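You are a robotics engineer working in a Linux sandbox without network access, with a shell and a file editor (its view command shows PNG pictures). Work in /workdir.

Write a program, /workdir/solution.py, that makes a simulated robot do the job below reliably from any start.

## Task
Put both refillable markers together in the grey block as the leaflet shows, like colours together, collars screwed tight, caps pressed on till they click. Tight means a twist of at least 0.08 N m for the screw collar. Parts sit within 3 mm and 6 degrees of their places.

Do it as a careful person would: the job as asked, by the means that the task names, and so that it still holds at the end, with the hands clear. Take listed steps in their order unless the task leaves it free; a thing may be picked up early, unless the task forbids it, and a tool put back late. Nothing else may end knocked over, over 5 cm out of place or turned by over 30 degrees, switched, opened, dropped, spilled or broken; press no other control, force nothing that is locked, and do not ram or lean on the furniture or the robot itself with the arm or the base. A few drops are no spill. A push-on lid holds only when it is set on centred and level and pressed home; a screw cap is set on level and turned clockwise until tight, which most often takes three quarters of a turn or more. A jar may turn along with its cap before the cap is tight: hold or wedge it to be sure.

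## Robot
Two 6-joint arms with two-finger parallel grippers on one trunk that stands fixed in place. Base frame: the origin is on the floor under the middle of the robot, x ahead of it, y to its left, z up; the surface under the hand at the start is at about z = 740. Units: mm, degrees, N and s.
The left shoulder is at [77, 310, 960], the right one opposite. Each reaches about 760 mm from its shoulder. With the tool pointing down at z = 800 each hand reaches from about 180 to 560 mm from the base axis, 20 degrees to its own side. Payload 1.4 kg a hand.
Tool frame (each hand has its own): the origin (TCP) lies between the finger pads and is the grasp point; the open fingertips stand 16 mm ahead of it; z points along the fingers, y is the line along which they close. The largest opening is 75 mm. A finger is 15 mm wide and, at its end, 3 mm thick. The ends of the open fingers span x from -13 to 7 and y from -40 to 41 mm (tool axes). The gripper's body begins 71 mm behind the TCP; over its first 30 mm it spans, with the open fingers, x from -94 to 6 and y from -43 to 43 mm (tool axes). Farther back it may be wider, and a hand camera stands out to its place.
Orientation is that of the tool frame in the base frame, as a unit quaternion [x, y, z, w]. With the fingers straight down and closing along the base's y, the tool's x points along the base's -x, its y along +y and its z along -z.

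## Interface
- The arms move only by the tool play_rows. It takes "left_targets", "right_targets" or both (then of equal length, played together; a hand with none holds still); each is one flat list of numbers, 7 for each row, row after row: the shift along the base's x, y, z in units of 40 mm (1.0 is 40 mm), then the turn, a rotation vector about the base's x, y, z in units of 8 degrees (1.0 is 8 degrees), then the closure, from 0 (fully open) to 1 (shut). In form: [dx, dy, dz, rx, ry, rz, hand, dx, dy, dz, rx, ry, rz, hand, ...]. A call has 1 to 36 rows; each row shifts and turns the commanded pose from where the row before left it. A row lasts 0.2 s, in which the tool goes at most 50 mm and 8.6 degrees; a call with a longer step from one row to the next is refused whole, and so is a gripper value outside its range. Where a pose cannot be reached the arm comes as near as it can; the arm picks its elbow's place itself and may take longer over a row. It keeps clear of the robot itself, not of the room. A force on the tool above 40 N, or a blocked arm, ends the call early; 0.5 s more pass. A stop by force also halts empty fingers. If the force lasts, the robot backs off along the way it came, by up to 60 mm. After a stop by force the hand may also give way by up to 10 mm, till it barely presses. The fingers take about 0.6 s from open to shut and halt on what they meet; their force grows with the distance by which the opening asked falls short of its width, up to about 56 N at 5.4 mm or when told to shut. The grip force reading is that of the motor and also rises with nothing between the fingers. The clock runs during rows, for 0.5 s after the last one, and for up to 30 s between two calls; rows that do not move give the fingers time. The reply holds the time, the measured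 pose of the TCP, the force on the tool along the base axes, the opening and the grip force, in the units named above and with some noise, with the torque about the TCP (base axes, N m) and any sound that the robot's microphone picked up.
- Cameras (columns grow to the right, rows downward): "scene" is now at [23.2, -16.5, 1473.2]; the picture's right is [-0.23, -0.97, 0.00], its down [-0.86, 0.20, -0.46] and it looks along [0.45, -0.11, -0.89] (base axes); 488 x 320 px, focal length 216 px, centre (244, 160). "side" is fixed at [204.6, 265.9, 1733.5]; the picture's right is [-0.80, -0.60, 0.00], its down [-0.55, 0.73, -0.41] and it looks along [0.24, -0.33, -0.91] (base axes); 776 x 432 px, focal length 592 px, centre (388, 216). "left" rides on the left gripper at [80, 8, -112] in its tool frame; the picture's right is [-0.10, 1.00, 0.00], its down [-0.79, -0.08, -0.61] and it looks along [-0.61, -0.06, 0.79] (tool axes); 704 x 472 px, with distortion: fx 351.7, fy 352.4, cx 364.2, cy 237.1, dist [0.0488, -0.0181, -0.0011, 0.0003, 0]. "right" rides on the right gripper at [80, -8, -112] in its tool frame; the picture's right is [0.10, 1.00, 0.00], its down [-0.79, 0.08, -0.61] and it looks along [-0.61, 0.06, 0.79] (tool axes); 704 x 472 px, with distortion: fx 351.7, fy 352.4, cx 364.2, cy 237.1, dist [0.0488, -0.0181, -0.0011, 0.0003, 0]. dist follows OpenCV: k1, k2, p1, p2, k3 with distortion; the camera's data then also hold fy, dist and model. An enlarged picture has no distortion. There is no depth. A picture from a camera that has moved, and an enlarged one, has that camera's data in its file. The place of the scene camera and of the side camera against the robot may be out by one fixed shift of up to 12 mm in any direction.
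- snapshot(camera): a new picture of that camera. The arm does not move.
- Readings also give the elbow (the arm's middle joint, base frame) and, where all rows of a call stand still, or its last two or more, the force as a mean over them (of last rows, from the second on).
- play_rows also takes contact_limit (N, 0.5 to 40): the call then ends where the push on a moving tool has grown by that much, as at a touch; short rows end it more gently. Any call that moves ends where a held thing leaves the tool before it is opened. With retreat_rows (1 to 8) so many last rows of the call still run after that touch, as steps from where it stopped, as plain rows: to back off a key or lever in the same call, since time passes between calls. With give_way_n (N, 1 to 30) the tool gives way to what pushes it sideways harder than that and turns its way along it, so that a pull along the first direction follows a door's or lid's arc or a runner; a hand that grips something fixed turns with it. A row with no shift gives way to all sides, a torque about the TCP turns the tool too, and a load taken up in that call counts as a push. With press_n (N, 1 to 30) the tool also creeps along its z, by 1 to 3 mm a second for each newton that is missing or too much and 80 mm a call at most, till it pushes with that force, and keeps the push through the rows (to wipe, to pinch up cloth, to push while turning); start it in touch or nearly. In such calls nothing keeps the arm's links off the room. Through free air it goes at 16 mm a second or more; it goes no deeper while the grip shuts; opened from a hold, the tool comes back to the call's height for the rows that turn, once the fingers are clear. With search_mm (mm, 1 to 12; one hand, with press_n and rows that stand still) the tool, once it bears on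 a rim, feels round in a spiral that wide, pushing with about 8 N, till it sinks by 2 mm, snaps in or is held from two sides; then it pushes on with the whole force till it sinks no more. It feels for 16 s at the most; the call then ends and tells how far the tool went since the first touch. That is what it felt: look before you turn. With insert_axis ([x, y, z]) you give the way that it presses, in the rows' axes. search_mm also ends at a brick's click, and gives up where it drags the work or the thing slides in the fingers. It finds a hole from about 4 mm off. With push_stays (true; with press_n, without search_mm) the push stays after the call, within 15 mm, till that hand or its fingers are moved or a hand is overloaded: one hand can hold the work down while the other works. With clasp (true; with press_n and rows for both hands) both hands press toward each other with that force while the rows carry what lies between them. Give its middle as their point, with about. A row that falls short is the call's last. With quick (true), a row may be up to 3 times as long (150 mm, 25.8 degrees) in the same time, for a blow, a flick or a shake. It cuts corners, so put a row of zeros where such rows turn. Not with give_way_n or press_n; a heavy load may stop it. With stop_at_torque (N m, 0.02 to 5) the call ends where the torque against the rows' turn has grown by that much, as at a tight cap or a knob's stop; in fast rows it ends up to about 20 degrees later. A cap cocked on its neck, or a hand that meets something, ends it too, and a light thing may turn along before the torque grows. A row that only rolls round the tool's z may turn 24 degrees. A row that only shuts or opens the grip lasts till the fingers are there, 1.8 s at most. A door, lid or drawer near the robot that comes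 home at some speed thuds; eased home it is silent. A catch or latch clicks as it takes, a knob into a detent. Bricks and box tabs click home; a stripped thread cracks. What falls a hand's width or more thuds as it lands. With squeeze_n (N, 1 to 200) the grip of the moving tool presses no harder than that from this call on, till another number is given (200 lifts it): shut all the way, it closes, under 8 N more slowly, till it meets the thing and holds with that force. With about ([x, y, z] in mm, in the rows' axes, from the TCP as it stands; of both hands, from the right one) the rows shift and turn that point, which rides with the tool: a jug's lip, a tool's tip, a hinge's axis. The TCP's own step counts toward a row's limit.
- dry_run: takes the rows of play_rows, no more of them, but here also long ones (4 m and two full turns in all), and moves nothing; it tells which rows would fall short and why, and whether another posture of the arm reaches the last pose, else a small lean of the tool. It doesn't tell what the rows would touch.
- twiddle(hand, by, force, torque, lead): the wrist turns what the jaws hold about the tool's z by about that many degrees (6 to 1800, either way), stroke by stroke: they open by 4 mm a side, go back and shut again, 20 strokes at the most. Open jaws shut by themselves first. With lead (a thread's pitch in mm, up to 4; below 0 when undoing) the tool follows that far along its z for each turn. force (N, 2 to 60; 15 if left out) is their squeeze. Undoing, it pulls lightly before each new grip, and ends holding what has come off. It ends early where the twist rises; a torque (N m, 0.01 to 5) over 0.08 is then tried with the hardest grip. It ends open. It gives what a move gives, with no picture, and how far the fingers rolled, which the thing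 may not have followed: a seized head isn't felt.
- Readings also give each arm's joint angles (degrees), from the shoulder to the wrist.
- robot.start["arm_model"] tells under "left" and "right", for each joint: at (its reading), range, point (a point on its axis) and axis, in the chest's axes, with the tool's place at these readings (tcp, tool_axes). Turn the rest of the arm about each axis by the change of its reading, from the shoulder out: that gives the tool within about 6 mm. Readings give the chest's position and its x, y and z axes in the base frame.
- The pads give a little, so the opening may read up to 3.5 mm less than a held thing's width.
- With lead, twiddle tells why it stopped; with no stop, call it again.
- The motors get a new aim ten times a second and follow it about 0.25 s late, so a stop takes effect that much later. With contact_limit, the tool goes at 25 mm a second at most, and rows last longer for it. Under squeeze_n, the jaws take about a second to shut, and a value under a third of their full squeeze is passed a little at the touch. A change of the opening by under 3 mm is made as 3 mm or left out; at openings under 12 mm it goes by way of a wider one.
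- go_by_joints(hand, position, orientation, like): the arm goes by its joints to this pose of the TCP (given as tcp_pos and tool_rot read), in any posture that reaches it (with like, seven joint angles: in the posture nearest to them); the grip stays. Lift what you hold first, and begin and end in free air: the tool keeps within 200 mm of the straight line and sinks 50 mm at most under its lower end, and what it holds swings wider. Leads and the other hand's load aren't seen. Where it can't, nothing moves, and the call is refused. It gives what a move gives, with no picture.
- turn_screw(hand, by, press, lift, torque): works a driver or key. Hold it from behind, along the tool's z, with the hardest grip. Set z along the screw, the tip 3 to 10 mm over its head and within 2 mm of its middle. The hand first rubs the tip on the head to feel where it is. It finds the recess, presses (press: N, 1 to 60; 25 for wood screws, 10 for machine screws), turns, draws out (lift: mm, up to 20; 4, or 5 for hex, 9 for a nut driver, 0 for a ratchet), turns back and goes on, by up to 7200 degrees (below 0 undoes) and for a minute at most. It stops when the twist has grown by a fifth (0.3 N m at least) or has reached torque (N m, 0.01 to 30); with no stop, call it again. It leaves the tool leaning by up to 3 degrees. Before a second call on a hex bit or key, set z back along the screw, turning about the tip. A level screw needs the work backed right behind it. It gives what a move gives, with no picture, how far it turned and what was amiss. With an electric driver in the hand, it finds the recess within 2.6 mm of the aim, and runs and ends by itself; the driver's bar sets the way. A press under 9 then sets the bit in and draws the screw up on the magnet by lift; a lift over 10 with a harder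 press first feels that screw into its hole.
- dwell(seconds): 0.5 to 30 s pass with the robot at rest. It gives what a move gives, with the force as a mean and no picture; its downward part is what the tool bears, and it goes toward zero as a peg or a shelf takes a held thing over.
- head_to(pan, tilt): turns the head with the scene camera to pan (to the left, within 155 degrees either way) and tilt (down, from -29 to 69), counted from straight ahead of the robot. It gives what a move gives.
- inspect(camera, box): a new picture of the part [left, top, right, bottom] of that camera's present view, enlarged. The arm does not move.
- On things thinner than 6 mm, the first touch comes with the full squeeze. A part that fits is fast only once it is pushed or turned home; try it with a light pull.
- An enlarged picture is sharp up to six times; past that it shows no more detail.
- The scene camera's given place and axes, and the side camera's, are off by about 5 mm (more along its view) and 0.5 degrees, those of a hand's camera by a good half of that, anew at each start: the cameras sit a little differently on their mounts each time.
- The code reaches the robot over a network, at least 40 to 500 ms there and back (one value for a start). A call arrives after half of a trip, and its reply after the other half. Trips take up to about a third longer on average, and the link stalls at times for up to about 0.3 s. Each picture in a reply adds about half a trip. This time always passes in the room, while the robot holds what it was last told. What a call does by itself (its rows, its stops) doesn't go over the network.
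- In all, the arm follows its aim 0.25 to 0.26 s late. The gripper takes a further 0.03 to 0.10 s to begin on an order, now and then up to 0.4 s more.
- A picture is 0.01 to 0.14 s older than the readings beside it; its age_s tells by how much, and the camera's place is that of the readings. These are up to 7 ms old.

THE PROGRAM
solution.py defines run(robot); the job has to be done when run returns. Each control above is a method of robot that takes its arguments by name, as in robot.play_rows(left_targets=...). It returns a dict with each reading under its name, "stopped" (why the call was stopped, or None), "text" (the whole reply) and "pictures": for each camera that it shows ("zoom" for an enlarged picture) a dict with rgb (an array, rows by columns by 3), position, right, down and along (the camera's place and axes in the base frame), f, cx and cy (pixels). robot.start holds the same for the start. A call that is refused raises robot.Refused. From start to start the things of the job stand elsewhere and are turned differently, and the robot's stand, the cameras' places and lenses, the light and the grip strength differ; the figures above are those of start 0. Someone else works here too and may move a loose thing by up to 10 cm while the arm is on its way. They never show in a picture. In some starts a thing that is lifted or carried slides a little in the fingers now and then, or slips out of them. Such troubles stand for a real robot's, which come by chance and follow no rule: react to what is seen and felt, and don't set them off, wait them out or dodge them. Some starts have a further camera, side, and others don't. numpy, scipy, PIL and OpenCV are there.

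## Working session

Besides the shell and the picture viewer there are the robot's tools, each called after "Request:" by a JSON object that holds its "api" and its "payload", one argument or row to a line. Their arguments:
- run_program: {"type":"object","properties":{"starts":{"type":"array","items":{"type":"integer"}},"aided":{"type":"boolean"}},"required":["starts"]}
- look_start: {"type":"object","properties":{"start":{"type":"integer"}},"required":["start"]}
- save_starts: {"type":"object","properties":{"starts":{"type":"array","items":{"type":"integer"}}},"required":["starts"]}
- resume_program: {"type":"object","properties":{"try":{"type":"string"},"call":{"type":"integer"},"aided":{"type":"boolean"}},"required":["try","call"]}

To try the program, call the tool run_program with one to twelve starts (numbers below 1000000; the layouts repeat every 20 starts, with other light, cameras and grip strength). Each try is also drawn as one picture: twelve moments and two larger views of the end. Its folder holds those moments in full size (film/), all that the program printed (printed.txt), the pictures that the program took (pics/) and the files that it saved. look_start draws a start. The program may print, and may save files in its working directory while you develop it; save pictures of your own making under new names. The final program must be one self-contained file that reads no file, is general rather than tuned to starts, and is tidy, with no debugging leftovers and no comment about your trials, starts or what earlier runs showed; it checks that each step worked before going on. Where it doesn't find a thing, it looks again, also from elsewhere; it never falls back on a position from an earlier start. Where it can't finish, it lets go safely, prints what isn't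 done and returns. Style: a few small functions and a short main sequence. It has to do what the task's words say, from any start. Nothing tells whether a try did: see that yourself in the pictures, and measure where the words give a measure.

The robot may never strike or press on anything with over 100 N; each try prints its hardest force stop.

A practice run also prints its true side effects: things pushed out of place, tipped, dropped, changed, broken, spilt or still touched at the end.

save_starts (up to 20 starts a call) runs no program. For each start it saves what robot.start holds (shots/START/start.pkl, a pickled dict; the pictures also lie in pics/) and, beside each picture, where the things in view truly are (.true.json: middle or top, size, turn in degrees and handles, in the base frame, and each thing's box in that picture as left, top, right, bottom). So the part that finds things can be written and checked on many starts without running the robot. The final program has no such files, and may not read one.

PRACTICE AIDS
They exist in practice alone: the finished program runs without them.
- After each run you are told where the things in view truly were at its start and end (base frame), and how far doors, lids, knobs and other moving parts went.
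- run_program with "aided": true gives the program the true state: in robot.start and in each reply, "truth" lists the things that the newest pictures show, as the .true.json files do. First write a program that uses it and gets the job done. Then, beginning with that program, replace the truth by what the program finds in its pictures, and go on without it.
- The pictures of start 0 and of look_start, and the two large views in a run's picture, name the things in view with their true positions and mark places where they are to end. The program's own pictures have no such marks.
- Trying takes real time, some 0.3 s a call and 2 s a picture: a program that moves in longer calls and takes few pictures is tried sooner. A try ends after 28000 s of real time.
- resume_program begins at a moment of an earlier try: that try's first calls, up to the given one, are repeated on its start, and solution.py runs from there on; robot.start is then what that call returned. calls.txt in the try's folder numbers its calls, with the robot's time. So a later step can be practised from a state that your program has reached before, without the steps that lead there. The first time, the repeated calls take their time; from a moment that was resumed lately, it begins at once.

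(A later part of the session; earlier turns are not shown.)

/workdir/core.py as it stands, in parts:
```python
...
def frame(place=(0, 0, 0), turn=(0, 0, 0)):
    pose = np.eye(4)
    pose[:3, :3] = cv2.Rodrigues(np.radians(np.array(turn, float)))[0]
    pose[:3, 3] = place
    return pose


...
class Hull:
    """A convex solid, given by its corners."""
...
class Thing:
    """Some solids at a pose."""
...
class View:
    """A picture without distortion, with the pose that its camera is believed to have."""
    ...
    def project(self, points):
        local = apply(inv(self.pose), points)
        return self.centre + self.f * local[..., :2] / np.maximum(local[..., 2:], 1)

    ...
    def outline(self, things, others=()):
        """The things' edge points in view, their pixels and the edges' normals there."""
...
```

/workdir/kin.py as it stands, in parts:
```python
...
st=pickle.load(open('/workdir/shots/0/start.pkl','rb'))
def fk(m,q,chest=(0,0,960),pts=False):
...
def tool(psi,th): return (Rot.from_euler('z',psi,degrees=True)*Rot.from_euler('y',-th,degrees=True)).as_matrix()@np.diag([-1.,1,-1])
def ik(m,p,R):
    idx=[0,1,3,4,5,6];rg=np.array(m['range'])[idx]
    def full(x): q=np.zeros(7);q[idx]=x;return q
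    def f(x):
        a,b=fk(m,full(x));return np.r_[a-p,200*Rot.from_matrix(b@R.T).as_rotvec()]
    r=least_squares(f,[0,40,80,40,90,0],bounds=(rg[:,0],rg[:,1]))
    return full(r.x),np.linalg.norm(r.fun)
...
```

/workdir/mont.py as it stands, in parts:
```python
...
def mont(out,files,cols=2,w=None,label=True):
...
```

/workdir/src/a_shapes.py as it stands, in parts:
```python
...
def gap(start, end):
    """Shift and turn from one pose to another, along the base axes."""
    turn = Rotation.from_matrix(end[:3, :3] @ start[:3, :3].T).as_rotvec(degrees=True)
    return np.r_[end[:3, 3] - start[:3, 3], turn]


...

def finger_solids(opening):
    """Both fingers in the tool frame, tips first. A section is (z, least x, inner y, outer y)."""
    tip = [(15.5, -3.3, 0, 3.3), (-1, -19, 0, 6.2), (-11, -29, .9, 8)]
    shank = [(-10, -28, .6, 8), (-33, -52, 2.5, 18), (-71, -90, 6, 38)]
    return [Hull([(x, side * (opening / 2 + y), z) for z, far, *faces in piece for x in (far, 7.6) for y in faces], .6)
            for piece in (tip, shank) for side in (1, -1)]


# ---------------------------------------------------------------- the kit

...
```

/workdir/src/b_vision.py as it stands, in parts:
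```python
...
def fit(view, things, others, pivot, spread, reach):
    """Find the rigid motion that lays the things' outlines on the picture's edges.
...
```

```bash
cd /workdir && cat src/b_vision.py && cat kin.py && cat base.py && cat mont.py
```

```text
# ---------------------------------------------------------------- pictures

class View:
    """A picture without distortion, with the pose that its camera is believed to have."""

    def __init__(self, picture, pose=None):
        self.rgb, self.f = picture["rgb"], picture["f"]
        self.size = np.array(self.rgb.shape[1::-1])
        self.centre = np.array([picture["cx"], picture["cy"]]) - .5
        if "dist" in picture:
            lens = np.array([[self.f, 0, self.centre[0]], [0, picture["fy"], self.centre[1]], [0, 0, 1]])
            ideal = np.array([[self.f, 0, self.centre[0]], [0, self.f, self.centre[1]], [0, 0, 1]])
            self.rgb = cv2.undistort(self.rgb, lens, np.array(picture["dist"]), None, ideal)
        self.light = cv2.GaussianBlur(np.float32(255 * (self.rgb / 255) ** 1.5), (0, 0), 1.)
        self.read = frame(picture["position"])
        axes = np.array([picture[axis] for axis in ("right", "down", "along")]).T
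        self.read[:3, :3] = Rotation.from_matrix(axes).as_matrix()
        self.pose = self.read if pose is None else pose

    def project(self, points):
        local = apply(inv(self.pose), points)
        return self.centre + self.f * local[..., :2] / np.maximum(local[..., 2:], 1)

    def box(self, points):
        """The part of this view to enlarge so that it shows these points."""
        pixels = np.clip(self.project(points), 0, self.size)
        size = self.size * max(1 / 6, *np.ptp(pixels, axis=0) / self.size)
        corner = np.clip((pixels.min(0) + pixels.max(0) - size) / 2, 0, self.size - size)
        return [int(edge) for edge in (*corner, *(corner + size))]

    def outline(self, things, others=()):
        """The things' edge points in view, their pixels and the edges' normals there."""
        points, tangents = map(np.vstack, zip(*[thing.edges(self.pose[:3, 3], others) for thing in things]))
        pixels = self.project(points)
        along = self.project(points + .01 * tangents) - pixels
        normals = along[:, ::-1] * (1, -1) / (norm(along, axis=1, keepdims=True) + 1e-12)
        inside = np.all((pixels > 5) & (pixels < self.size - 6), 1)
        return points[inside], pixels[inside], normals[inside]

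    def contrast(self, pixels, normals, reach):
        """Edge strength along each normal, from -reach to reach pixels."""
        across = pixels[:, None] + np.arange(-reach - 1, reach + 2)[:, None] * normals[:, None]
        along = (normals[:, ::-1] * (1, -1))[:, None]
        colours = np.mean([sample(self.light, across + k * along) for k in (-1.5, 0, 1.5)], 0)
        return norm(colours[:, 2:] - colours[:, :-2], axis=2)

    def best_shift(self, pixels, normals, reach):
        """The shift in the picture that puts a whole outline on the strongest edges."""
        far, stride = int(1.5 * reach) + 1, 1 + reach // 40
        strength = self.contrast(pixels, normals, far)
        strength = cv2.blur(strength / (strength + 25), (2 * stride + 1, 1))
        shifts = np.mgrid[-reach:reach + 1:stride, -reach:reach + 1:stride].reshape(2, -1).T
        columns = np.rint(shifts @ normals.T).astype(int) + far
        return shifts[strength[np.arange(len(pixels)), columns].mean(1).argmax()]

    def nearest_edges(self, pixels, normals, reach):
        """For each point: how far along its normal the best edge lies, and how clear it is (0 to 1)."""
        strength = self.contrast(pixels, normals, reach + 1)
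        middle = strength[:, 1:-1]
        peak = (middle >= strength[:, :-2]) & (middle > strength[:, 2:])
        best = (peak * middle / (middle + 25) * np.exp(-.7 * np.linspace(-1, 1, 2 * reach + 1) ** 2)).argmax(1)
        rows = np.arange(len(pixels))
        a, b, c = (strength[rows, best + k] for k in range(3))
        fraction = np.clip(.5 * (a - c) / np.minimum(a - 2 * b + c, -1e-6), -.5, .5)
        return best - reach + fraction, peak[rows, best] * b ** 2 / (b ** 2 + 60)

    def colours(self, points):
        """The name of the colour that shows at each point."""
        pixels = np.clip(np.rint(self.project(points)), 0, self.size - 1).astype(int)
        r, g, b = cv2.blur(self.rgb, (5, 5))[pixels[:, 1], pixels[:, 0]].T + 5.
        tests = [(r > 1.35 * g) & (r > 1.7 * b), (b > 1.35 * r) & (b > r + 35), (g > 1.25 * r) & (g > 1.15 * b),
                 g < .55 * np.percentile(self.rgb[..., 1], 75)]
        return np.select(tests, ["orange", "blue", "green", "dark"], "pale")


def sample(image, pixels):
    return cv2.remap(image, np.float32(pixels), None, cv2.INTER_LINEAR, borderMode=cv2.BORDER_REPLICATE)


def fit(view, things, others, pivot, spread, reach):
    """Find the rigid motion that lays the things' outlines on the picture's edges.

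    spread is how far they may have shifted and turned in the pivot's axes, reach how many
    pixels to search. Returns the motion and the share of the outline that then lies on edges.
    """
    def motion(x):
        return pivot @ frame(x[:3], x[3:]) @ inv(pivot)

    x, stiffness = np.zeros(6), 1 / np.square(spread)
    others = [other for other in others if other not in things]
    for window in (None, 10, 7, 5, 3, 2, 2):
        trial = [Thing(thing.name, thing.solids, motion(x) @ thing.pose) for thing in things]
        points, pixels, normals = view.outline(trial, others + trial)
        if len(points) < 15:
            return np.eye(4), 0.
        if window:
            offsets, clarity = view.nearest_edges(pixels, normals, window)
        else:
            offsets, clarity = normals @ view.best_shift(pixels, normals, reach), 1.
        points = apply(inv(motion(x)), points)
        slopes = np.stack([((view.project(apply(motion(x + d), points)) - pixels) * normals).sum(1) / .01
                           for d in .01 * np.eye(6)], 1)
        step = np.zeros(6)
        for scale in (1, .6, .4, .3, .3):
            weighted = slopes.T * clarity / (1 + ((offsets - slopes @ step) / (scale * (window or 1000))) ** 2) ** 2
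            step = solve(weighted @ slopes + np.diag(stiffness), weighted @ offsets - stiffness * x)
        x += step
    return motion(x), np.mean((clarity > .3) & (abs(offsets - slopes @ step) < 1.2))


def search(view, thing, centre, span, step, yaws=(0,), colour=None, others=()):
    """Slide a thing over a level area; return the best score of its outline and the pose there."""
    dx, dy = (cv2.Sobel(view.light, cv2.CV_32F, *order) / 4 for order in ((1, 0), (0, 1)))
    field = np.dstack([(dx * dx - dy * dy).sum(2), (2 * dx * dy).sum(2)])
    field /= ((dx * dx + dy * dy).sum(2) + 300)[..., None]
    field[[0, -1]] = field[:, [0, -1]] = 0
    places = apply(centre, np.mgrid[-span[0]:span[0] + .1:step, -span[1]:span[1] + .1:step, 0:1].reshape(3, -1).T)
    if colour:
        name, height = colour
        places = places[view.colours(places + (0, 0, height)) == name]
    for other in others:
        places = places[~other.hides(places + (0, 0, 8), view.pose[:3, 3], 1)]
    best = 0., centre
    for yaw in yaws:
        pose = centre @ spin(yaw)
        points, tangents = Thing(thing.name, thing.solids, pose).edges(view.pose[:3, 3])
        points, tangents = points[::1 + len(points) // 90], tangents[::1 + len(points) // 90]
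        along = view.project(points + .01 * tangents) - view.project(points)
        angle = 2 * np.arctan2(along[:, 0], -along[:, 1])
        for first in range(0, len(places), 2000):
            shifts = places[first:first + 2000] - centre[:3, 3]
            found = sample(field, view.project(points + shifts[:, None]))
            scores = (found[..., 0] @ np.cos(angle) + found[..., 1] @ np.sin(angle)) / len(points)
            if scores.max() > best[0]:
                best = scores.max(), frame(shifts[scores.argmax()]) @ pose
    return best
import pickle,numpy as np
from scipy.spatial.transform import Rotation as Rot
from scipy.optimize import least_squares
st=pickle.load(open('/workdir/shots/0/start.pkl','rb'))
def fk(m,q,chest=(0,0,960),pts=False):
    R=np.eye(3);t=np.zeros(3);P=[];A=[]
    for a,p,d in zip(m['axis'],m['point'],np.radians(np.array(q)-m['at'])):
        a=np.array(a);p=np.array(p)
        P.append(R@p+t+chest);A.append(R@a)
        Q=Rot.from_rotvec(a*d).as_matrix()
        t=R@(p-Q@p)+t;R=R@Q
    o=R@np.array(m['tcp'])+t+chest,R@np.array(m['tool_axes']).T
    return o+(np.array(P),np.array(A)) if pts else o
def tool(psi,th): return (Rot.from_euler('z',psi,degrees=True)*Rot.from_euler('y',-th,degrees=True)).as_matrix()@np.diag([-1.,1,-1])
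def ik(m,p,R):
    idx=[0,1,3,4,5,6];rg=np.array(m['range'])[idx]
    def full(x): q=np.zeros(7);q[idx]=x;return q
    def f(x):
        a,b=fk(m,full(x));return np.r_[a-p,200*Rot.from_matrix(b@R.T).as_rotvec()]
    r=least_squares(f,[0,40,80,40,90,0],bounds=(rg[:,0],rg[:,1]))
    return full(r.x),np.linalg.norm(r.fun)
if __name__=='__main__':
    np.set_printoptions(suppress=True,precision=0)
    m=st['arm_model']['left']
    for name,p in dict(pocket=(540,45,810),collar=(540,45,840),high=(540,45,940),barrel=(610,135,810),barrelup=(610,135,880),ball=(470,230,760),ring=(535,205,758)).items():
        for th in (0,15,22,30,40):
            print(name,th,' | '.join((lambda r:f'{psi}:{r[0][[0,1,3,4,5,6]]}' if r[1]<.5 else f'{psi}:X{r[1]:.0f}')(ik(m,np.array(p),tool(psi,th))) for psi in (-100,-75,-45,-28,0,30)))
import numpy as np, pickle
from scipy.spatial.transform import Rotation as Rot
np.set_printoptions(suppress=True,precision=2,linewidth=200)
def proj(p,X):
    d=np.array(X,float)-p['position']
    z=d@p['along']
    return np.array([p['cx']+p['f']*(d@p['right'])/z,p['cy']+p['f']*(d@p['down'])/z])
def tool(psi,th): return Rot.from_euler('z',psi,degrees=True)*Rot.from_euler('y',180-th,degrees=True)
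LOG=[];LAST={}
def dump(): pickle.dump(LOG,open('log.pkl','wb'))
class Arm:
    def __init__(s,robot,n):
        s.robot=robot;s.n=n;s.r=robot.start;s.p=s.pos;s.R=s.rot;s.g=0
    pos=property(lambda s:np.array(s.r[s.n+'_tcp_pos']))
    rot=property(lambda s:Rot.from_quat(s.r[s.n+'_tool_rot']))
    def go(s,p=None,R=None,g=None,step=25,hold=0,**k):
        p=s.p if p is None else np.array(p,float);R=s.R if R is None else R
        if g is not None:s.g=g
        d=p-s.p;w=(R*s.R.inv()).as_rotvec(degrees=True)
        n=int(max(1,np.ceil(np.linalg.norm(d)/step),np.ceil(np.linalg.norm(w)/6)))
        rows=list(np.r_[d/n/40,w/n/8,s.g])*n+[0,0,0,0,0,0,s.g]*hold
        s.r=s.robot.play_rows(**{s.n+'_targets':[float(x) for x in rows]},**k)
        s.p=p;s.R=R;LAST['r']=s.r
        if s.r['stopped']: print(s.n,'t',s.r['time'],'cmd',p,'err',s.pos-p,(s.rot*R.inv()).as_rotvec(degrees=True),'F',s.r[s.n+'_wrist_force'],s.r[s.n+'_joint angles'],s.r[s.n+'_opening'],s.r['stopped'],list(s.r['pictures']))
def snap(robot,cam,tag,box=None):
    r=robot.snapshot(camera=cam) if box is None else robot.inspect(camera=cam,box=[int(b) for b in box])
    LOG.append((tag,cam,box,r,LAST.get('r')))
    return list(r['pictures'].values())[0]
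def zoom(robot,cam,p,X,w,tag):
    c=proj(p,X);h=w*p['rgb'].shape[0]/p['rgb'].shape[1]
    try: return snap(robot,cam,tag,[c[0]-w/2,c[1]-h/2,c[0]+w/2,c[1]+h/2])
    except robot.Refused as e: print('refused',tag,e)
import sys,cv2,numpy as np
def mont(out,files,cols=2,w=None,label=True):
    ims=[cv2.imread(f) if isinstance(f,str) else f for f in files]
    if w is None: w=ims[0].shape[1]
    h=int(w*ims[0].shape[0]/ims[0].shape[1])
    ims=[cv2.resize(i,(w,h),interpolation=cv2.INTER_CUBIC if w>i.shape[1] else cv2.INTER_AREA) for i in ims]
    if label:
        for i,f in zip(ims,files):
            if isinstance(f,str): cv2.putText(i,f.split('/')[-1][:-4],(3,12),0,0.42,(0,255,255),1)
    while len(ims)%cols: ims.append(ims[0]*0)
    cv2.imwrite(out,np.vstack([np.hstack(ims[i:i+cols]) for i in range(0,len(ims),cols)]))
if __name__=='__main__':
    mont('/workdir/pics/m.png',sys.argv[3:],int(sys.argv[1]),int(sys.argv[2]))
```

```bash
cd /workdir && cat t9.py && cat t4.py && cat solution.py && ls runs/005_start3 runs/005_start3/pics | head -120
```

```text
from core import *
import pickle,time
np.set_printoptions(suppress=True,precision=1,linewidth=200)
for s in range(0,20):
    v=View(pickle.load(open(f'shots/{s}/start.pkl','rb'))['pictures']['scene']);t=time.time()
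    b=Thing('board',BOARD);sc,b.pose=search(v,b,frame((480,0,750)),(200,240),8,np.arange(-90,90,2))
    print(s,'%.2f'%sc,b.pose[:3,3],round(yaw_of(b.pose)),'%.1fs'%(time.time()-t),end=' | ')
print()
for run in (3,8,10):
    L=pickle.load(open(f'runs/004_start{run}/log.pkl','rb'))
    v=View(L[1][3]['pictures']['zoom']);b=Thing('board',BOARD,frame((540,0,750)));k=Thing('block',BLOCK,b.pose)
    M,q=fit(v,[b,k],[],b.pose,[10,10,10,1,1,2],15);pose=inv(M)@v.pose;print(run,q,gap(b.pose,M@b.pose))
    for i,s,c in ((2,1,'orange'),(4,-1,'blue')):
        v=View(L[i][3]['pictures']['zoom'],pose);others=[k]
        for n,sol,col in (('barrel',BARREL,(c,75)),('cap',CAP,(c,32)),('collar',COLLAR,(c,15)),('valve',VALVE,('green',25)),('ring',RING,('dark',12)),('nib',NIB,('pale',24)),('ball',BALL+BALL_CUP,None)):
            t=Thing(n,sol);t0=time.time();sc,t.pose=search(v,t,frame((540,s*170,754 if n=='ball' else 750)),(130,170),1.5,colour=col,others=others)
            sc2,p2=search(v,t,frame((540,s*170,754 if n=='ball' else 750)),(130,170),1.5,colour=col,others=others+[Thing('',[Lathe([(20,0),(20,20)])],t.pose)])
            M,q=fit(v,[t],others,t.pose,[3,3,.01,.01,.01,.01],2);t.pose=M@t.pose;others.append(t)
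            print('  ',n,'%.2f (%.2f) q%.2f'%(sc,sc2,q),t.pose[:2,3],end='')
        print()
V=pickle.load(open('runs/005_start3/log.pkl','rb'));ims=[]
from mont import mont
for i,op in ((0,75),(1,30.5)):
    v=View(V[i][3]['pictures']['zoom']);rd=V[i][4];T=frame(rd['left_tcp_pos'],Rotation.from_quat(rd['left_tool_rot']).as_rotvec(degrees=True))
    f=Thing('f',finger_solids(op)[:2],T);M,q=fit(v,[f],[],T,[3,3,3,.1,.1,.3],40);f.pose=M@T;print(q,gap(np.eye(4),inv(T)@f.pose).round(2).tolist());f.solids=finger_solids(op)
    im=v.rgb[...,::-1].copy()
    for p in v.outline([f])[1]: cv2.circle(im,tuple((p*16).astype(int)),10,(0,0,255),-1,16,4)
    ims.append(im);mount=inv(f.pose)@v.pose
v=View(V[4][3]['pictures']['zoom'],mount);im=v.rgb[...,::-1].copy()
for p in v.outline([Thing('',finger_solids(75),np.eye(4))])[1]: cv2.circle(im,tuple((p*16).astype(int)),10,(0,0,255),-1,16,4)
mont('pics/m.png',ims+[im],3,660)
import pickle,sys,time
from geo import *
from kin import fk,st
from mont import mont
np.set_printoptions(suppress=True,precision=2,linewidth=200)
def design(rd,cam,read):
    tcp=np.array(rd[cam+'_tcp_pos'])
    _,_,P,A=fk(st['arm_model'][cam],rd[cam+'_joint angles'],pts=True)
    cols=[np.r_[np.cross(a,tcp-p)*np.pi/180,a] for p,a in zip(P,A) if norm(a)>.5]
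    cols+=[np.r_[a,0,0,0] for a in read[:3,:3].T]+[np.r_[np.cross(a,tcp-read[:3,3])*np.pi/180,a] for a in read[:3,:3].T]
    for j,c in ((1,1),(3,2),(4,3),(5,4)):
        cols.append(cols[c]*(np.cross((P[6]+tcp)/2-P[j],[0,0,-1])@A[j])/400)
    return np.array(cols).T
SP=np.r_[[2]*6,[2]*3,[.3]*3,[1]*4]
def solve(D,Y):
    if not D: return np.zeros(len(SP))
    W=np.tile([1/.4]*3+[1/.1]*3,len(D));A=np.vstack(D)*W[:,None];y=np.hstack(Y)*W
    return np.linalg.solve(A.T@A+np.diag(1/SP**2),A.T@y)
def predict(rd,cam,read,x):
    tcp=np.array(rd[cam+'_tcp_pos']);e=design(rd,cam,read)@x
    return frame(tcp+e[:3],e[3:])@frame(-tcp)@read
if __name__=='__main__':
  block,board,parts=world();views=[]
  for run in (3,8,10):
    L=pickle.load(open(f'runs/004_start{run}/log.pkl','rb'))
    for hand in ('left','right'):
      D=[];Y=[];I=[]
      for i,(tag,cam,box,r,rd) in enumerate(L):
        if tag!='c' or cam!=hand or i in (15,35): continue
        v=View(r['pictures']['zoom']);blind_open(v,cam);read=v.pose.copy()
        v.pose=predict(rd,cam,read,solve(D,Y))
        for reach,sp in ((45,[8,8,8,4,4,4]),(6,[8,8,8,4,4,4])) if not D else ((10,[3,3,3,1,1,1]),(3,[3,3,3,1,1,1])):
            M,q=fit(v,[block,board],parts+[block],v.pose,sp,reach);v.pose=inv(M)@v.pose
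        tcp=np.array(rd[cam+'_tcp_pos']);E=v.pose@inv(read)
        if q>.7: D.append(design(rd,cam,read));Y.append(np.r_[apply(E,tcp)-tcp,twist(E)[3:]]);I.append((i,q));views.append((run,i,v))
        else: print('bad',run,i,q)
      x=solve(D,Y);print(run,hand,x)
      res=np.array([y-d@x for d,y in zip(D,Y)]);print(' rms',res.std(0))
      if run==10:
        for i,r in zip(I,res): print('   ',i[0],'%.2f'%i[1],r)
  pickle.dump(views,open('views.pkl','wb'))
import numpy as np, pickle
from scipy.spatial.transform import Rotation as Rot
np.set_printoptions(suppress=True,precision=2,linewidth=200)
def proj(p,X):
    d=np.array(X,float)-p['position']
    z=d@p['along']
    return np.array([p['cx']+p['f']*(d@p['right'])/z,p['cy']+p['f']*(d@p['down'])/z])
def tool(psi,th): return Rot.from_euler('z',psi,degrees=True)*Rot.from_euler('y',180-th,degrees=True)
LOG=[];LAST={}
def dump(): pickle.dump(LOG,open('log.pkl','wb'))
class Arm:
    def __init__(s,robot,n):
        s.robot=robot;s.n=n;s.r=robot.start;s.p=s.pos;s.R=s.rot;s.g=0
    pos=property(lambda s:np.array(s.r[s.n+'_tcp_pos']))
    rot=property(lambda s:Rot.from_quat(s.r[s.n+'_tool_rot']))
    def go(s,p=None,R=None,g=None,step=25,hold=0,**k):
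        p=s.p if p is None else np.array(p,float);R=s.R if R is None else R
        if g is not None:s.g=g
        d=p-s.p;w=(R*s.R.inv()).as_rotvec(degrees=True)
        n=int(max(1,np.ceil(np.linalg.norm(d)/step),np.ceil(np.linalg.norm(w)/6)))
        rows=list(np.r_[d/n/40,w/n/8,s.g])*n+[0,0,0,0,0,0,s.g]*hold
        s.r=s.robot.play_rows(**{s.n+'_targets':[float(x) for x in rows]},**k)
        s.p=p;s.R=R;LAST['r']=s.r
        if s.r['stopped']: print(s.n,'t',s.r['time'],'cmd',p,'err',s.pos-p,(s.rot*R.inv()).as_rotvec(degrees=True),'F',s.r[s.n+'_wrist_force'],s.r[s.n+'_joint angles'],s.r[s.n+'_opening'],s.r['stopped'],list(s.r['pictures']))
def snap(robot,cam,tag,box=None):
    r=robot.snapshot(camera=cam) if box is None else robot.inspect(camera=cam,box=[int(b) for b in box])
    LOG.append((tag,cam,box,r,LAST.get('r')))
    return list(r['pictures'].values())[0]
def zoom(robot,cam,p,X,w,tag):
    c=proj(p,X);h=w*p['rgb'].shape[0]/p['rgb'].shape[1]
    try: return snap(robot,cam,tag,[c[0]-w/2,c[1]-h/2,c[0]+w/2,c[1]+h/2])
    except robot.Refused as e: print('refused',tag,e)
def run(robot):
    L=Arm(robot,'left');R=Arm(robot,'right')
    R.go([330,-200,900],tool(0,0));L.go([280,200,860],tool(0,0))
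    snap(robot,'left','f',[230,140,500,320])
    L.go(g=.6,hold=3);snap(robot,'left','f',[280,160,450,275])
    L.go(g=1,hold=3);snap(robot,'left','f',[280,160,450,275])
    L.go([460,130,900],tool(-35,15),g=0);snap(robot,'left','c',[0,0,704,472])
    for (x,y,z,psi,th),T in [((575,160,850,-35,35),[((610,135,792),330),((610,135,825),130)]),((530,235,830,-25,35),[((610,210,785),260),((537,135,771),170),((535,205,755),130)]),((465,190,810,-30,35),[((470,130,770),150),((470,180,770),150),((470,230,760),130)])]:
        L.go([x,y,880],tool(psi,th));L.go([x,y,z]);p=snap(robot,'left','c',[0,0,704,472])
        E=Rot.from_rotvec([-2.8,.8,4.0],degrees=True);tcp=L.pos
        for X,w in T: zoom(robot,'left',p,E.inv().apply(np.array(X)-tcp)+tcp,w,'z')
        L.go([x,y,880])
    L.go([480,10,850],tool(0,30),g=.6);snap(robot,'left','c',[0,0,704,472])
    R.go([480,-70,850],tool(85,38));p=snap(robot,'right','c',[0,0,704,472]);zoom(robot,'right',p,[480,0,865],200,'z')
    dump()
runs/005_start3:
calls.txt
film
film.png
log.pkl
pics
printed.txt
solution.py

runs/005_start3/pics:
000_left.json
000_left.png
000_right.json
000_right.png
000_scene.json
000_scene.png
000_side.json
000_side.png
004_zoom.json
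004_zoom.png
006_zoom.json
006_zoom.png
008_zoom.json
008_zoom.png
011_zoom.json
011_zoom.png
014_zoom.json
014_zoom.png
015_zoom.json
015_zoom.png
016_zoom.json
016_zoom.png
021_zoom.json
021_zoom.png
022_zoom.json
022_zoom.png
023_zoom.json
023_zoom.png
024_zoom.json
024_zoom.png
029_zoom.json
029_zoom.png
030_zoom.json
030_zoom.png
031_zoom.json
031_zoom.png
032_zoom.json
032_zoom.png
036_zoom.json
036_zoom.png
039_zoom.json
039_zoom.png
040_zoom.json
040_zoom.png
```

View /workdir/start0/pics/000_side.png

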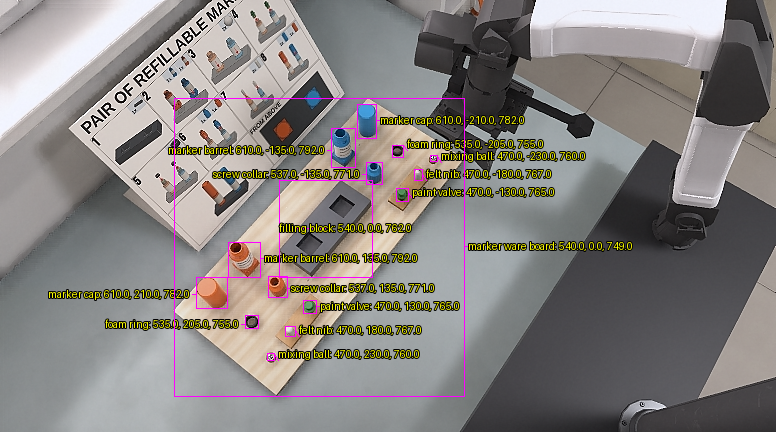

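```bash
cd /workdir && python3 mont.py 2 704 runs/005_start3/pics/004_zoom.png runs/005_start3/pics/006_zoom.png runs/005_start3/pics/008_zoom.png runs/005_start3/pics/036_zoom.png
```

```text
(no output)
```

View /workdir/pics/m.png

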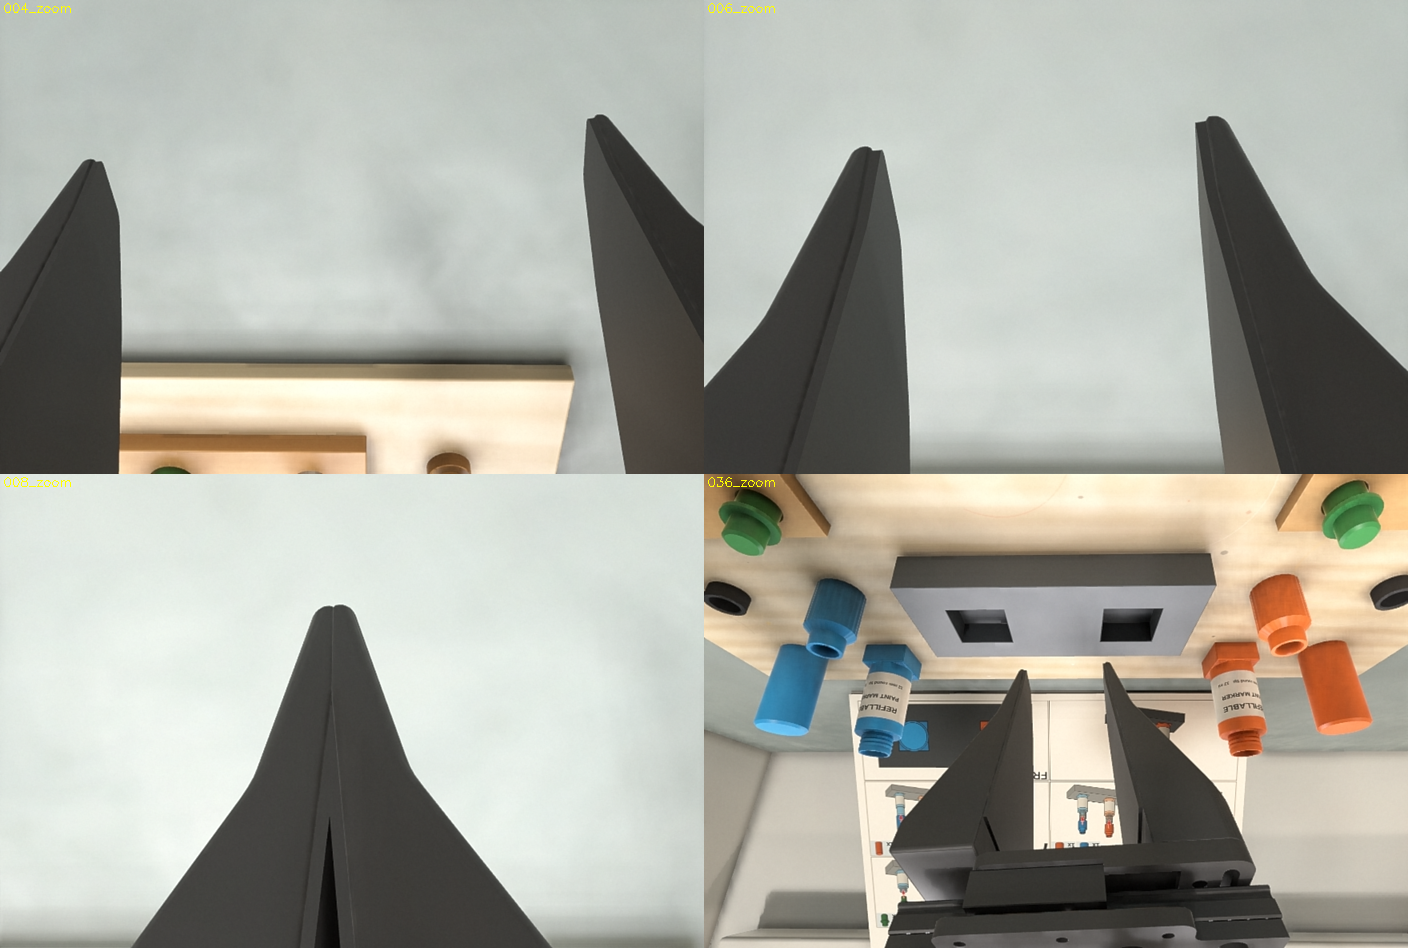

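```bash
cd /workdir && cat > t10.py <<'E'
from core import *
import pickle
from scipy.optimize import least_squares
from mont import mont
np.set_printoptions(suppress=True,precision=2,linewidth=200)
V=pickle.load(open('runs/005_start3/log.pkl','rb'))
print([V[i][4]['left_opening'] for i in range(3)])
def solids(p,op):
    z0,f0,n0,o0, z1,f1,n1,o1, z2,f2,o2, z3,f3,i3,o3=p
    secs=[(z0,f0,n0,0,o0),(z1,f1,n1,0,o1),(z2,f2,7.6,0,o2),(z3,f3,7.6,i3,o3)]
    return [Hull([(x,s*(op/2+y),z) for z,far,near,*faces in secs for x in (far,near) for y in faces],.5) for s in (1,-1)]
def shank(op): return [Hull([(x,s*(op/2+y),z) for z,far,*faces in [(-9.5,-28,.3,8),(-33,-52,2.5,20)] for x in (far,7.6) for y in faces],.6) for s in (1,-1)]
p0=np.array([16,-2.6,7,2.4, 14.8,-4,7.6,3.5, -1,-19,6, -11,-29,.9,8]);sp=np.array([.1,.5,.5,1, 1,1,.3,1, 2,1,1, .01,1,1,1])
views=[]
for i,op in ((0,75),(1,30)):
    v=View(V[i][3]['pictures']['zoom']);rd=V[i][4];T=frame(rd['left_tcp_pos'],Rotation.from_quat(rd['left_tool_rot']).as_rotvec(degrees=True))
    g=v.light.mean(2);big=cv2.resize(g,None,fx=4,fy=4,interpolation=cv2.INTER_CUBIC);m=(big<(np.percentile(g,5)+np.percentile(g,60))/2).astype(np.uint8)
    sd=(cv2.distanceTransform(1-m,cv2.DIST_L2,0)-cv2.distanceTransform(m,cv2.DIST_L2,0))/4
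    views.append((v,inv(T)@v.read,op,cv2.GaussianBlur(sd,(0,0),2)))
from scipy.ndimage import map_coordinates
def res(x,draw=None):
    out=[]
    for k,(v,mount,op,sd) in enumerate(views):
        v.pose=frame(x[:3],x[3:6])@mount;op=op+k*x[6]
        for h in solids(x[7:],op):
            P=v.project(h.hull.points);hull=ConvexHull(P).equations
            if (k,len(out)) not in C:
                cs=max(cv2.findContours((sd<0).astype(np.uint8),cv2.RETR_LIST,cv2.CHAIN_APPROX_NONE)[0],key=lambda c:cv2.pointPolygonTest(c,tuple(map(float,P.mean(0)*4)),True))[:,0][::8]
                cs=(cs+.5)/4-.5;lim=P[[13,15]].mean(0)[1]-8
                C[k,len(out)]=cs[(cs[:,1]<lim)&(cs[:,0]>3)&(cs[:,0]<700)]
            cs=C[k,len(out)];out.append((cs@hull[:,:2].T+hull[:,2]).max(1)+.12)
    return np.r_[np.hstack(out)/.5,x[:7]/[3,3,3,.3,.3,.3,.3],(x[7:]-p0)/sp]
C={};x=np.r_[0,.7,4.5,0,0,0,0,p0]
r=least_squares(res,x,loss='soft_l1');print(r.x[:7],r.x[7:],np.std(r.fun[:-22])*.5)
ims=[]
for k,(v,mount,op,sd) in enumerate(views):
    im=v.rgb[...,::-1].copy();op+=k*r.x[6]
    for p in v.outline([Thing('',solids(r.x[7:],op),np.eye(4))],[Thing('',shank(op),np.eye(4))])[1]: cv2.circle(im,tuple((p*16).astype(int)),10,(0,0,255),-1,16,4)
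    ims.append(im)
mont('pics/m.png',ims,2,704)
E
python3 t10.py
```

```text
[75.0, 30.5, 0.0]
[ 51.84   2.05 -27.98   0.69 -17.86  -3.28 -12.07] [ -6.04 -25.69 -25.69 -71.27  23.35  13.32  30.01 -16.24   6.55 -21.29   5.41  -4.59   8.58   3.99  30.05] 39.94520448186599
```

View /workdir/pics/m.png

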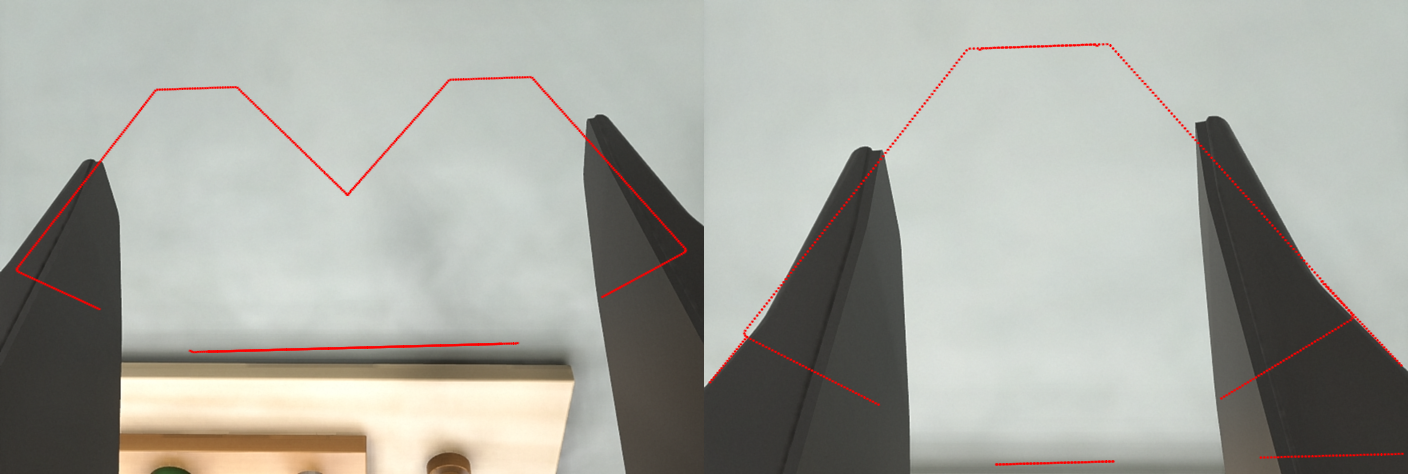

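```bash
cd /workdir && python3 - <<'E'
s=open('t10.py').read()
a=s.index("                cs=max(");b=s.index("            cs=C[k")
s=s[:a]+"""                cs=np.vstack([c[:,0] for c in cv2.findContours((sd<0).astype(np.uint8),cv2.RETR_LIST,cv2.CHAIN_APPROX_NONE)[0]])[::8]
                cs=(cs+.5)/4-.5;d=(cs@hull[:,:2].T+hull[:,2]).max(1);n=len(out)
                tipx=(93,598,165,510)[n];inner=(cs[:,0]>tipx)==(tipx<350)
                C[k,n]=cs[(abs(d)<14)&(cs[:,1]<np.where(inner,(300,270,380,350)[n],(255,205,305,265)[n]))]
"""+s[b:]
s=s.replace("for s in (1,-1)]\ndef shank","for s in (-1,1)]\ndef shank")
open('t10.py','w').write(s)
E
python3 t10.py
```

```text
[75.0, 30.5, 0.0]
[-1.04  0.48  3.78 -0.37  0.41 -0.54  0.78] [ 15.95  -2.68   6.85   2.43  15.44  -4.97   6.96   2.81  -0.51 -19.66   5.16 -11.   -29.     0.9    7.04] 1.1321392608930831
```

View /workdir/pics/m.png

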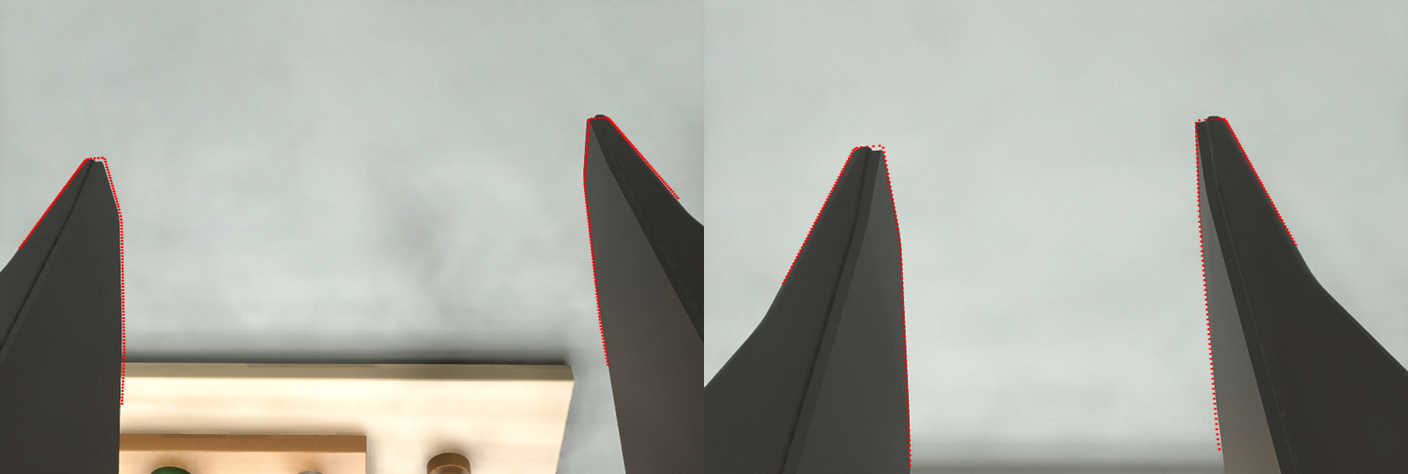

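```bash
cd /workdir && python3 - <<'E'
s=open('t10.py').read()
s=s.replace("op=op+k*x[6]","op=op+k*.5+x[6]").replace("op+=k*r.x[6]","op+=k*.5+r.x[6]").replace("[3,3,3,.3,.3,.3,.3]","[3,3,3,1,1,1,3]").replace("loss='soft_l1')","loss='soft_l1',diff_step=None,x_scale='jac')")
s=s.replace("(z3,f3,7.6,i3,o3)]","(z3,f3,7.6,i3,o3)];secs[0]=(z0,f0,n0,1.2,o0)")
open('t10.py','w').write(s)
E
python3 t10.py
```

```text
[75.0, 30.5, 0.0]
[-0.02  0.57  4.46 -0.32  1.63 -0.38  0.51] [ 15.54  -2.6    8.73   2.28  17.5   -3.92   7.12   3.06  -0.83 -21.82   5.77 -11.   -29.     0.9    7.4 ] 1.0483150417401839
```

View /workdir/pics/m.png

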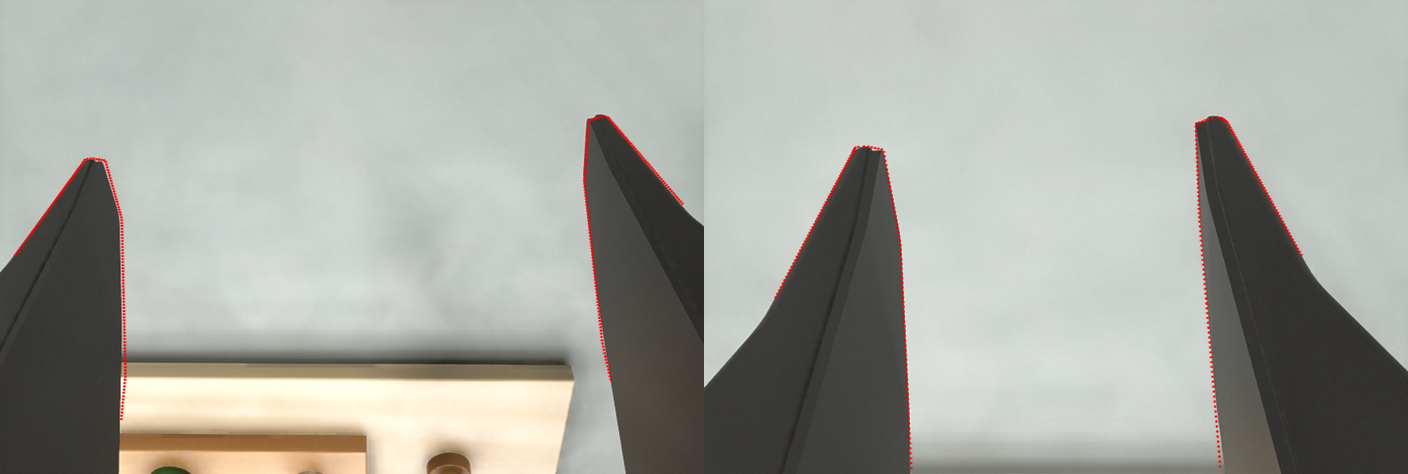

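```bash
cd /workdir && python3 - <<'E'
s=open('t10.py').read()
s=s.replace("v.pose=frame(x[:3],x[3:6])@mount","v.pose=frame(x[:3],x[3:6])@views[0][1]").replace("[3,3,3,1,1,1,3]","[3,3,3,.2,.2,.2,3]").replace("sp=np.array([.1,.5,.5,1, 1,1,.3,1,","sp=np.array([.01,.01,.01,1, .2,1,.01,1,").replace("14.8,-4","15.5,-4")
open('t10.py','w').write(s)
E
python3 t10.py; cat runs/005_start3/pics/004_zoom.json; echo; cat runs/005_start3/pics/000_left.json
```

```text
[75.0, 30.5, 0.0]
[-0.15  0.97  2.97  0.04  0.11  0.14  0.35] [ 16.    -2.6    7.     2.4   15.52  -3.33   7.6    2.81  -1.73 -18.83   5.86 -11.   -28.19   0.09   7.5 ] 0.4690883663448284
{"position": [200.4, 206.1, 971.8], "right": [0.0988, 0.9952, 0.0004], "down": [0.7892, -0.0786, 0.6091], "along": [0.6062, -0.0599, -0.7931], "f": 923.4, "cx": 350.0, "cy": 254.9, "age_s": 0.016}
{"position": [189.7, 453.6, 1083.5], "right": [0.0946, 0.9954, 0.0093], "down": [0.7869, -0.0805, 0.6118], "along": [0.6098, -0.0506, -0.7909], "f": 351.7, "cx": 364.2, "cy": 237.1, "fy": 352.4, "dist": [0.0488, -0.0181, -0.0011, 0.0003, 0], "model": "radial", "age_s": 0.047}
```

```bash
cd /workdir && python3 - <<'E'
s=open('src/a_shapes.py').read()
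a=s.index("def finger_solids");b=s.index("# ---------------------------------------------------------------- the kit")
s=s[:a]+'''FINGERTIP = [(16, -2.6, 1.3, 2.5), (15.5, -3.3, .15, 3), (-1.7, -18.8, .15, 6), (-11, -28.2, .3, 7.7)]
SHANK = [(-9.5, -28, .3, 7.5), (-33, -52, 2.5, 18), (-71, -90, 6, 34), (-100, -90, 6, 34)]


def finger_pair(sections, opening):
    """A piece of both fingers in the tool frame. A section is (z, least x, inner y, outer y)."""
    return [Hull([(x, side * (opening / 2 + y), z) for z, far, *faces in sections for x in (far, 7.5) for y in faces], .6)
            for side in (1, -1)]


'''+s[b:]
open('src/a_shapes.py','w').write(s)
E
cat src/a_shapes.py src/b_vision.py > core.py
cat > t11.py <<'E'
from core import *
import pickle
from mont import mont
np.set_printoptions(suppress=True,precision=2,linewidth=200)
ims=[]
for h in ('left','right'):
  R=[]
  for s in range(20):
    rd=pickle.load(open(f'shots/{s}/start.pkl','rb'));v=View(rd['pictures'][h])
    T=frame(rd[h+'_tcp_pos'],Rotation.from_quat(rd[h+'_tool_rot']).as_rotvec(degrees=True))
    f=Thing('f',finger_pair(FINGERTIP,75),T)
    for reach in (20,2):
        k=Thing('k',finger_pair(SHANK,75),f.pose)
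        M,q=fit(v,[f],[k],T,[3,3,3,.1,.1,.1],reach);f.pose=M@f.pose
    R.append(np.r_[gap(np.eye(4),inv(T)@f.pose)[:3],q])
    im=cv2.resize(v.rgb[...,::-1],None,fx=2,fy=2)
    for p in v.outline([f],[k])[1][::2]: cv2.circle(im,tuple(((2*p+.5)*16).astype(int)),12,(0,0,255),-1,16,4)
    if s%2==0: ims.append(im[300:560,440:1020])
  R=np.array(R);g=R[:,3]>.7;print(h,R[:,3],R[g].mean(0),R[g].std(0))
mont('pics/m.png',ims,5,280)
E
python3 t11.py
```

```text
left [1.   0.98 1.   0.99 1.   1.   0.97 1.   1.   1.   0.91 0.99 0.96 1.   0.96 1.   1.   0.55 1.   1.  ] [-1.29 -0.14 -0.6   0.99] [2.88 1.27 3.11 0.02]
right [0.69 1.   0.99 0.98 0.96 0.89 0.98 0.96 0.97 0.94 0.91 0.98 0.98 0.92 0.94 1.   0.97 0.99 0.9  0.99] [-0.89  0.14 -1.33  0.96] [2.5  2.41 3.19 0.03]
```

View /workdir/pics/m.png

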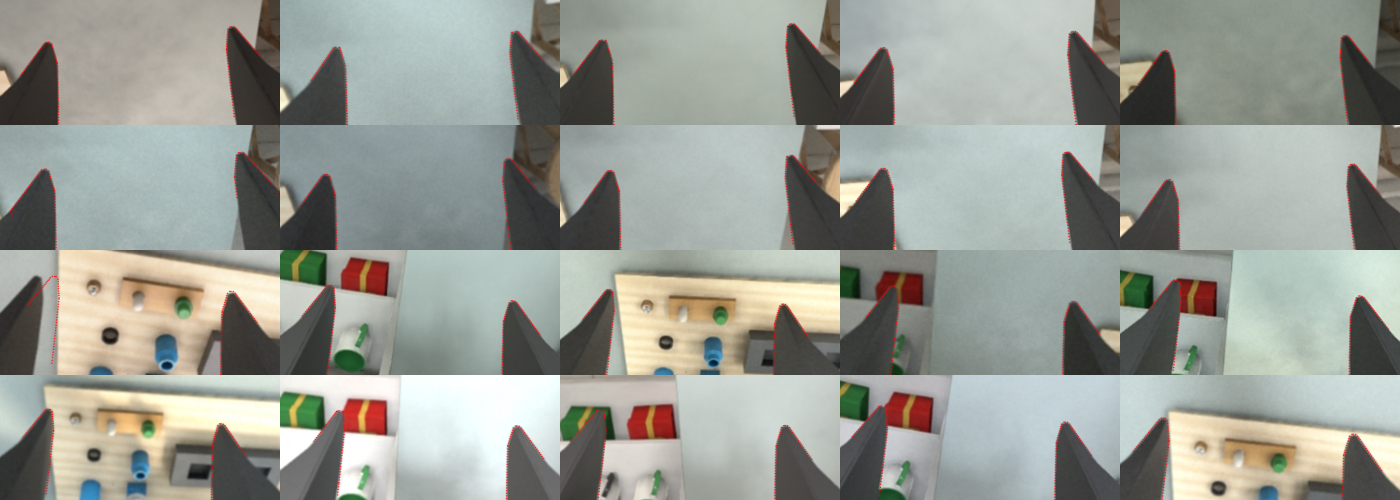

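```bash
cd /workdir && python3 - <<'E'
from kin import *
np.set_printoptions(suppress=True,precision=0)
m=st['arm_model']['left'];print(m['range'],m['axis'][2],[k for k in st if 'left' not in k and 'right' not in k])
for th in (30,35):
  for p,psi in (((537,45,950),-40),((537,45,930),-40),((537,45,865),-70),((537,45,865),10),((607,135,870),-29),((607,210,935),-21),((467,230,772),-22)):
    q,e=ik(m,np.array(p),tool(psi,th));_,_,P,A=fk(m,q,pts=True)
    a,b=P[3]-P[1],P[4]-P[3];n=A[1];a-=n*(a@n);b-=n*(b@n)
    print(th,p,psi,q[[0,1,3,4,5,6]],round(e),'bend',round(np.degrees(np.arccos(a@b/np.linalg.norm(a)/np.linalg.norm(b)))))
E
```

```text
[[-148.0, 173.0], [-88.0, 118.0], [0.0, 0.0], [2.0, 175.0], [-88.0, 88.0], [2.0, 178.0], [-118.0, 118.0]] [0.0, 0.0, 0.0] ['stopped', 'text', 'time', 'chest position', 'chest axes', 'head pan, tilt', 'pictures', 'arm_model']
30 (537, 45, 950) -40 [ 27.  46.  48.  56.  84. -11.] 0 bend 35
30 (537, 45, 930) -40 [ 27.  46.  54.  51.  84. -11.] 0 bend 41
30 (537, 45, 865) -70 [ 25.  52.  56.  49.  69. -41.] 0 bend 43
30 (537, 45, 865) 10 [ 31.  51.  58.  47. 109.  37.] 0 bend 45
30 (607, 135, 870) -29 [ 16.  56.  49.  45.  83. -12.] 0 bend 35
30 (607, 210, 935) -21 [  8.  51.  44.  56.  84. -11.] 0 bend 30
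30 (467, 230, 772) -22 [  8.  32. 118.   1.  83. -12.] 0 bend 105
35 (537, 45, 950) -40 [ 27.  40.  62.  44.  82. -11.] 0 bend 48
35 (537, 45, 930) -40 [ 27.  40.  66.  40.  82. -11.] 0 bend 52
35 (537, 45, 865) -70 [ 24.  48.  65.  41.  65. -41.] 0 bend 51
35 (537, 45, 865) 10 [ 32.  47.  67.  38. 113.  37.] 0 bend 54
35 (607, 135, 870) -29 [ 15.  50.  62.  34.  82. -11.] 0 bend 48
35 (607, 210, 935) -21 [  8.  44.  58.  43.  83. -11.] 0 bend 45
35 (467, 230, 772) -22 [  8.  30. 124.  -8.  82. -12.] 0 bend 110
```

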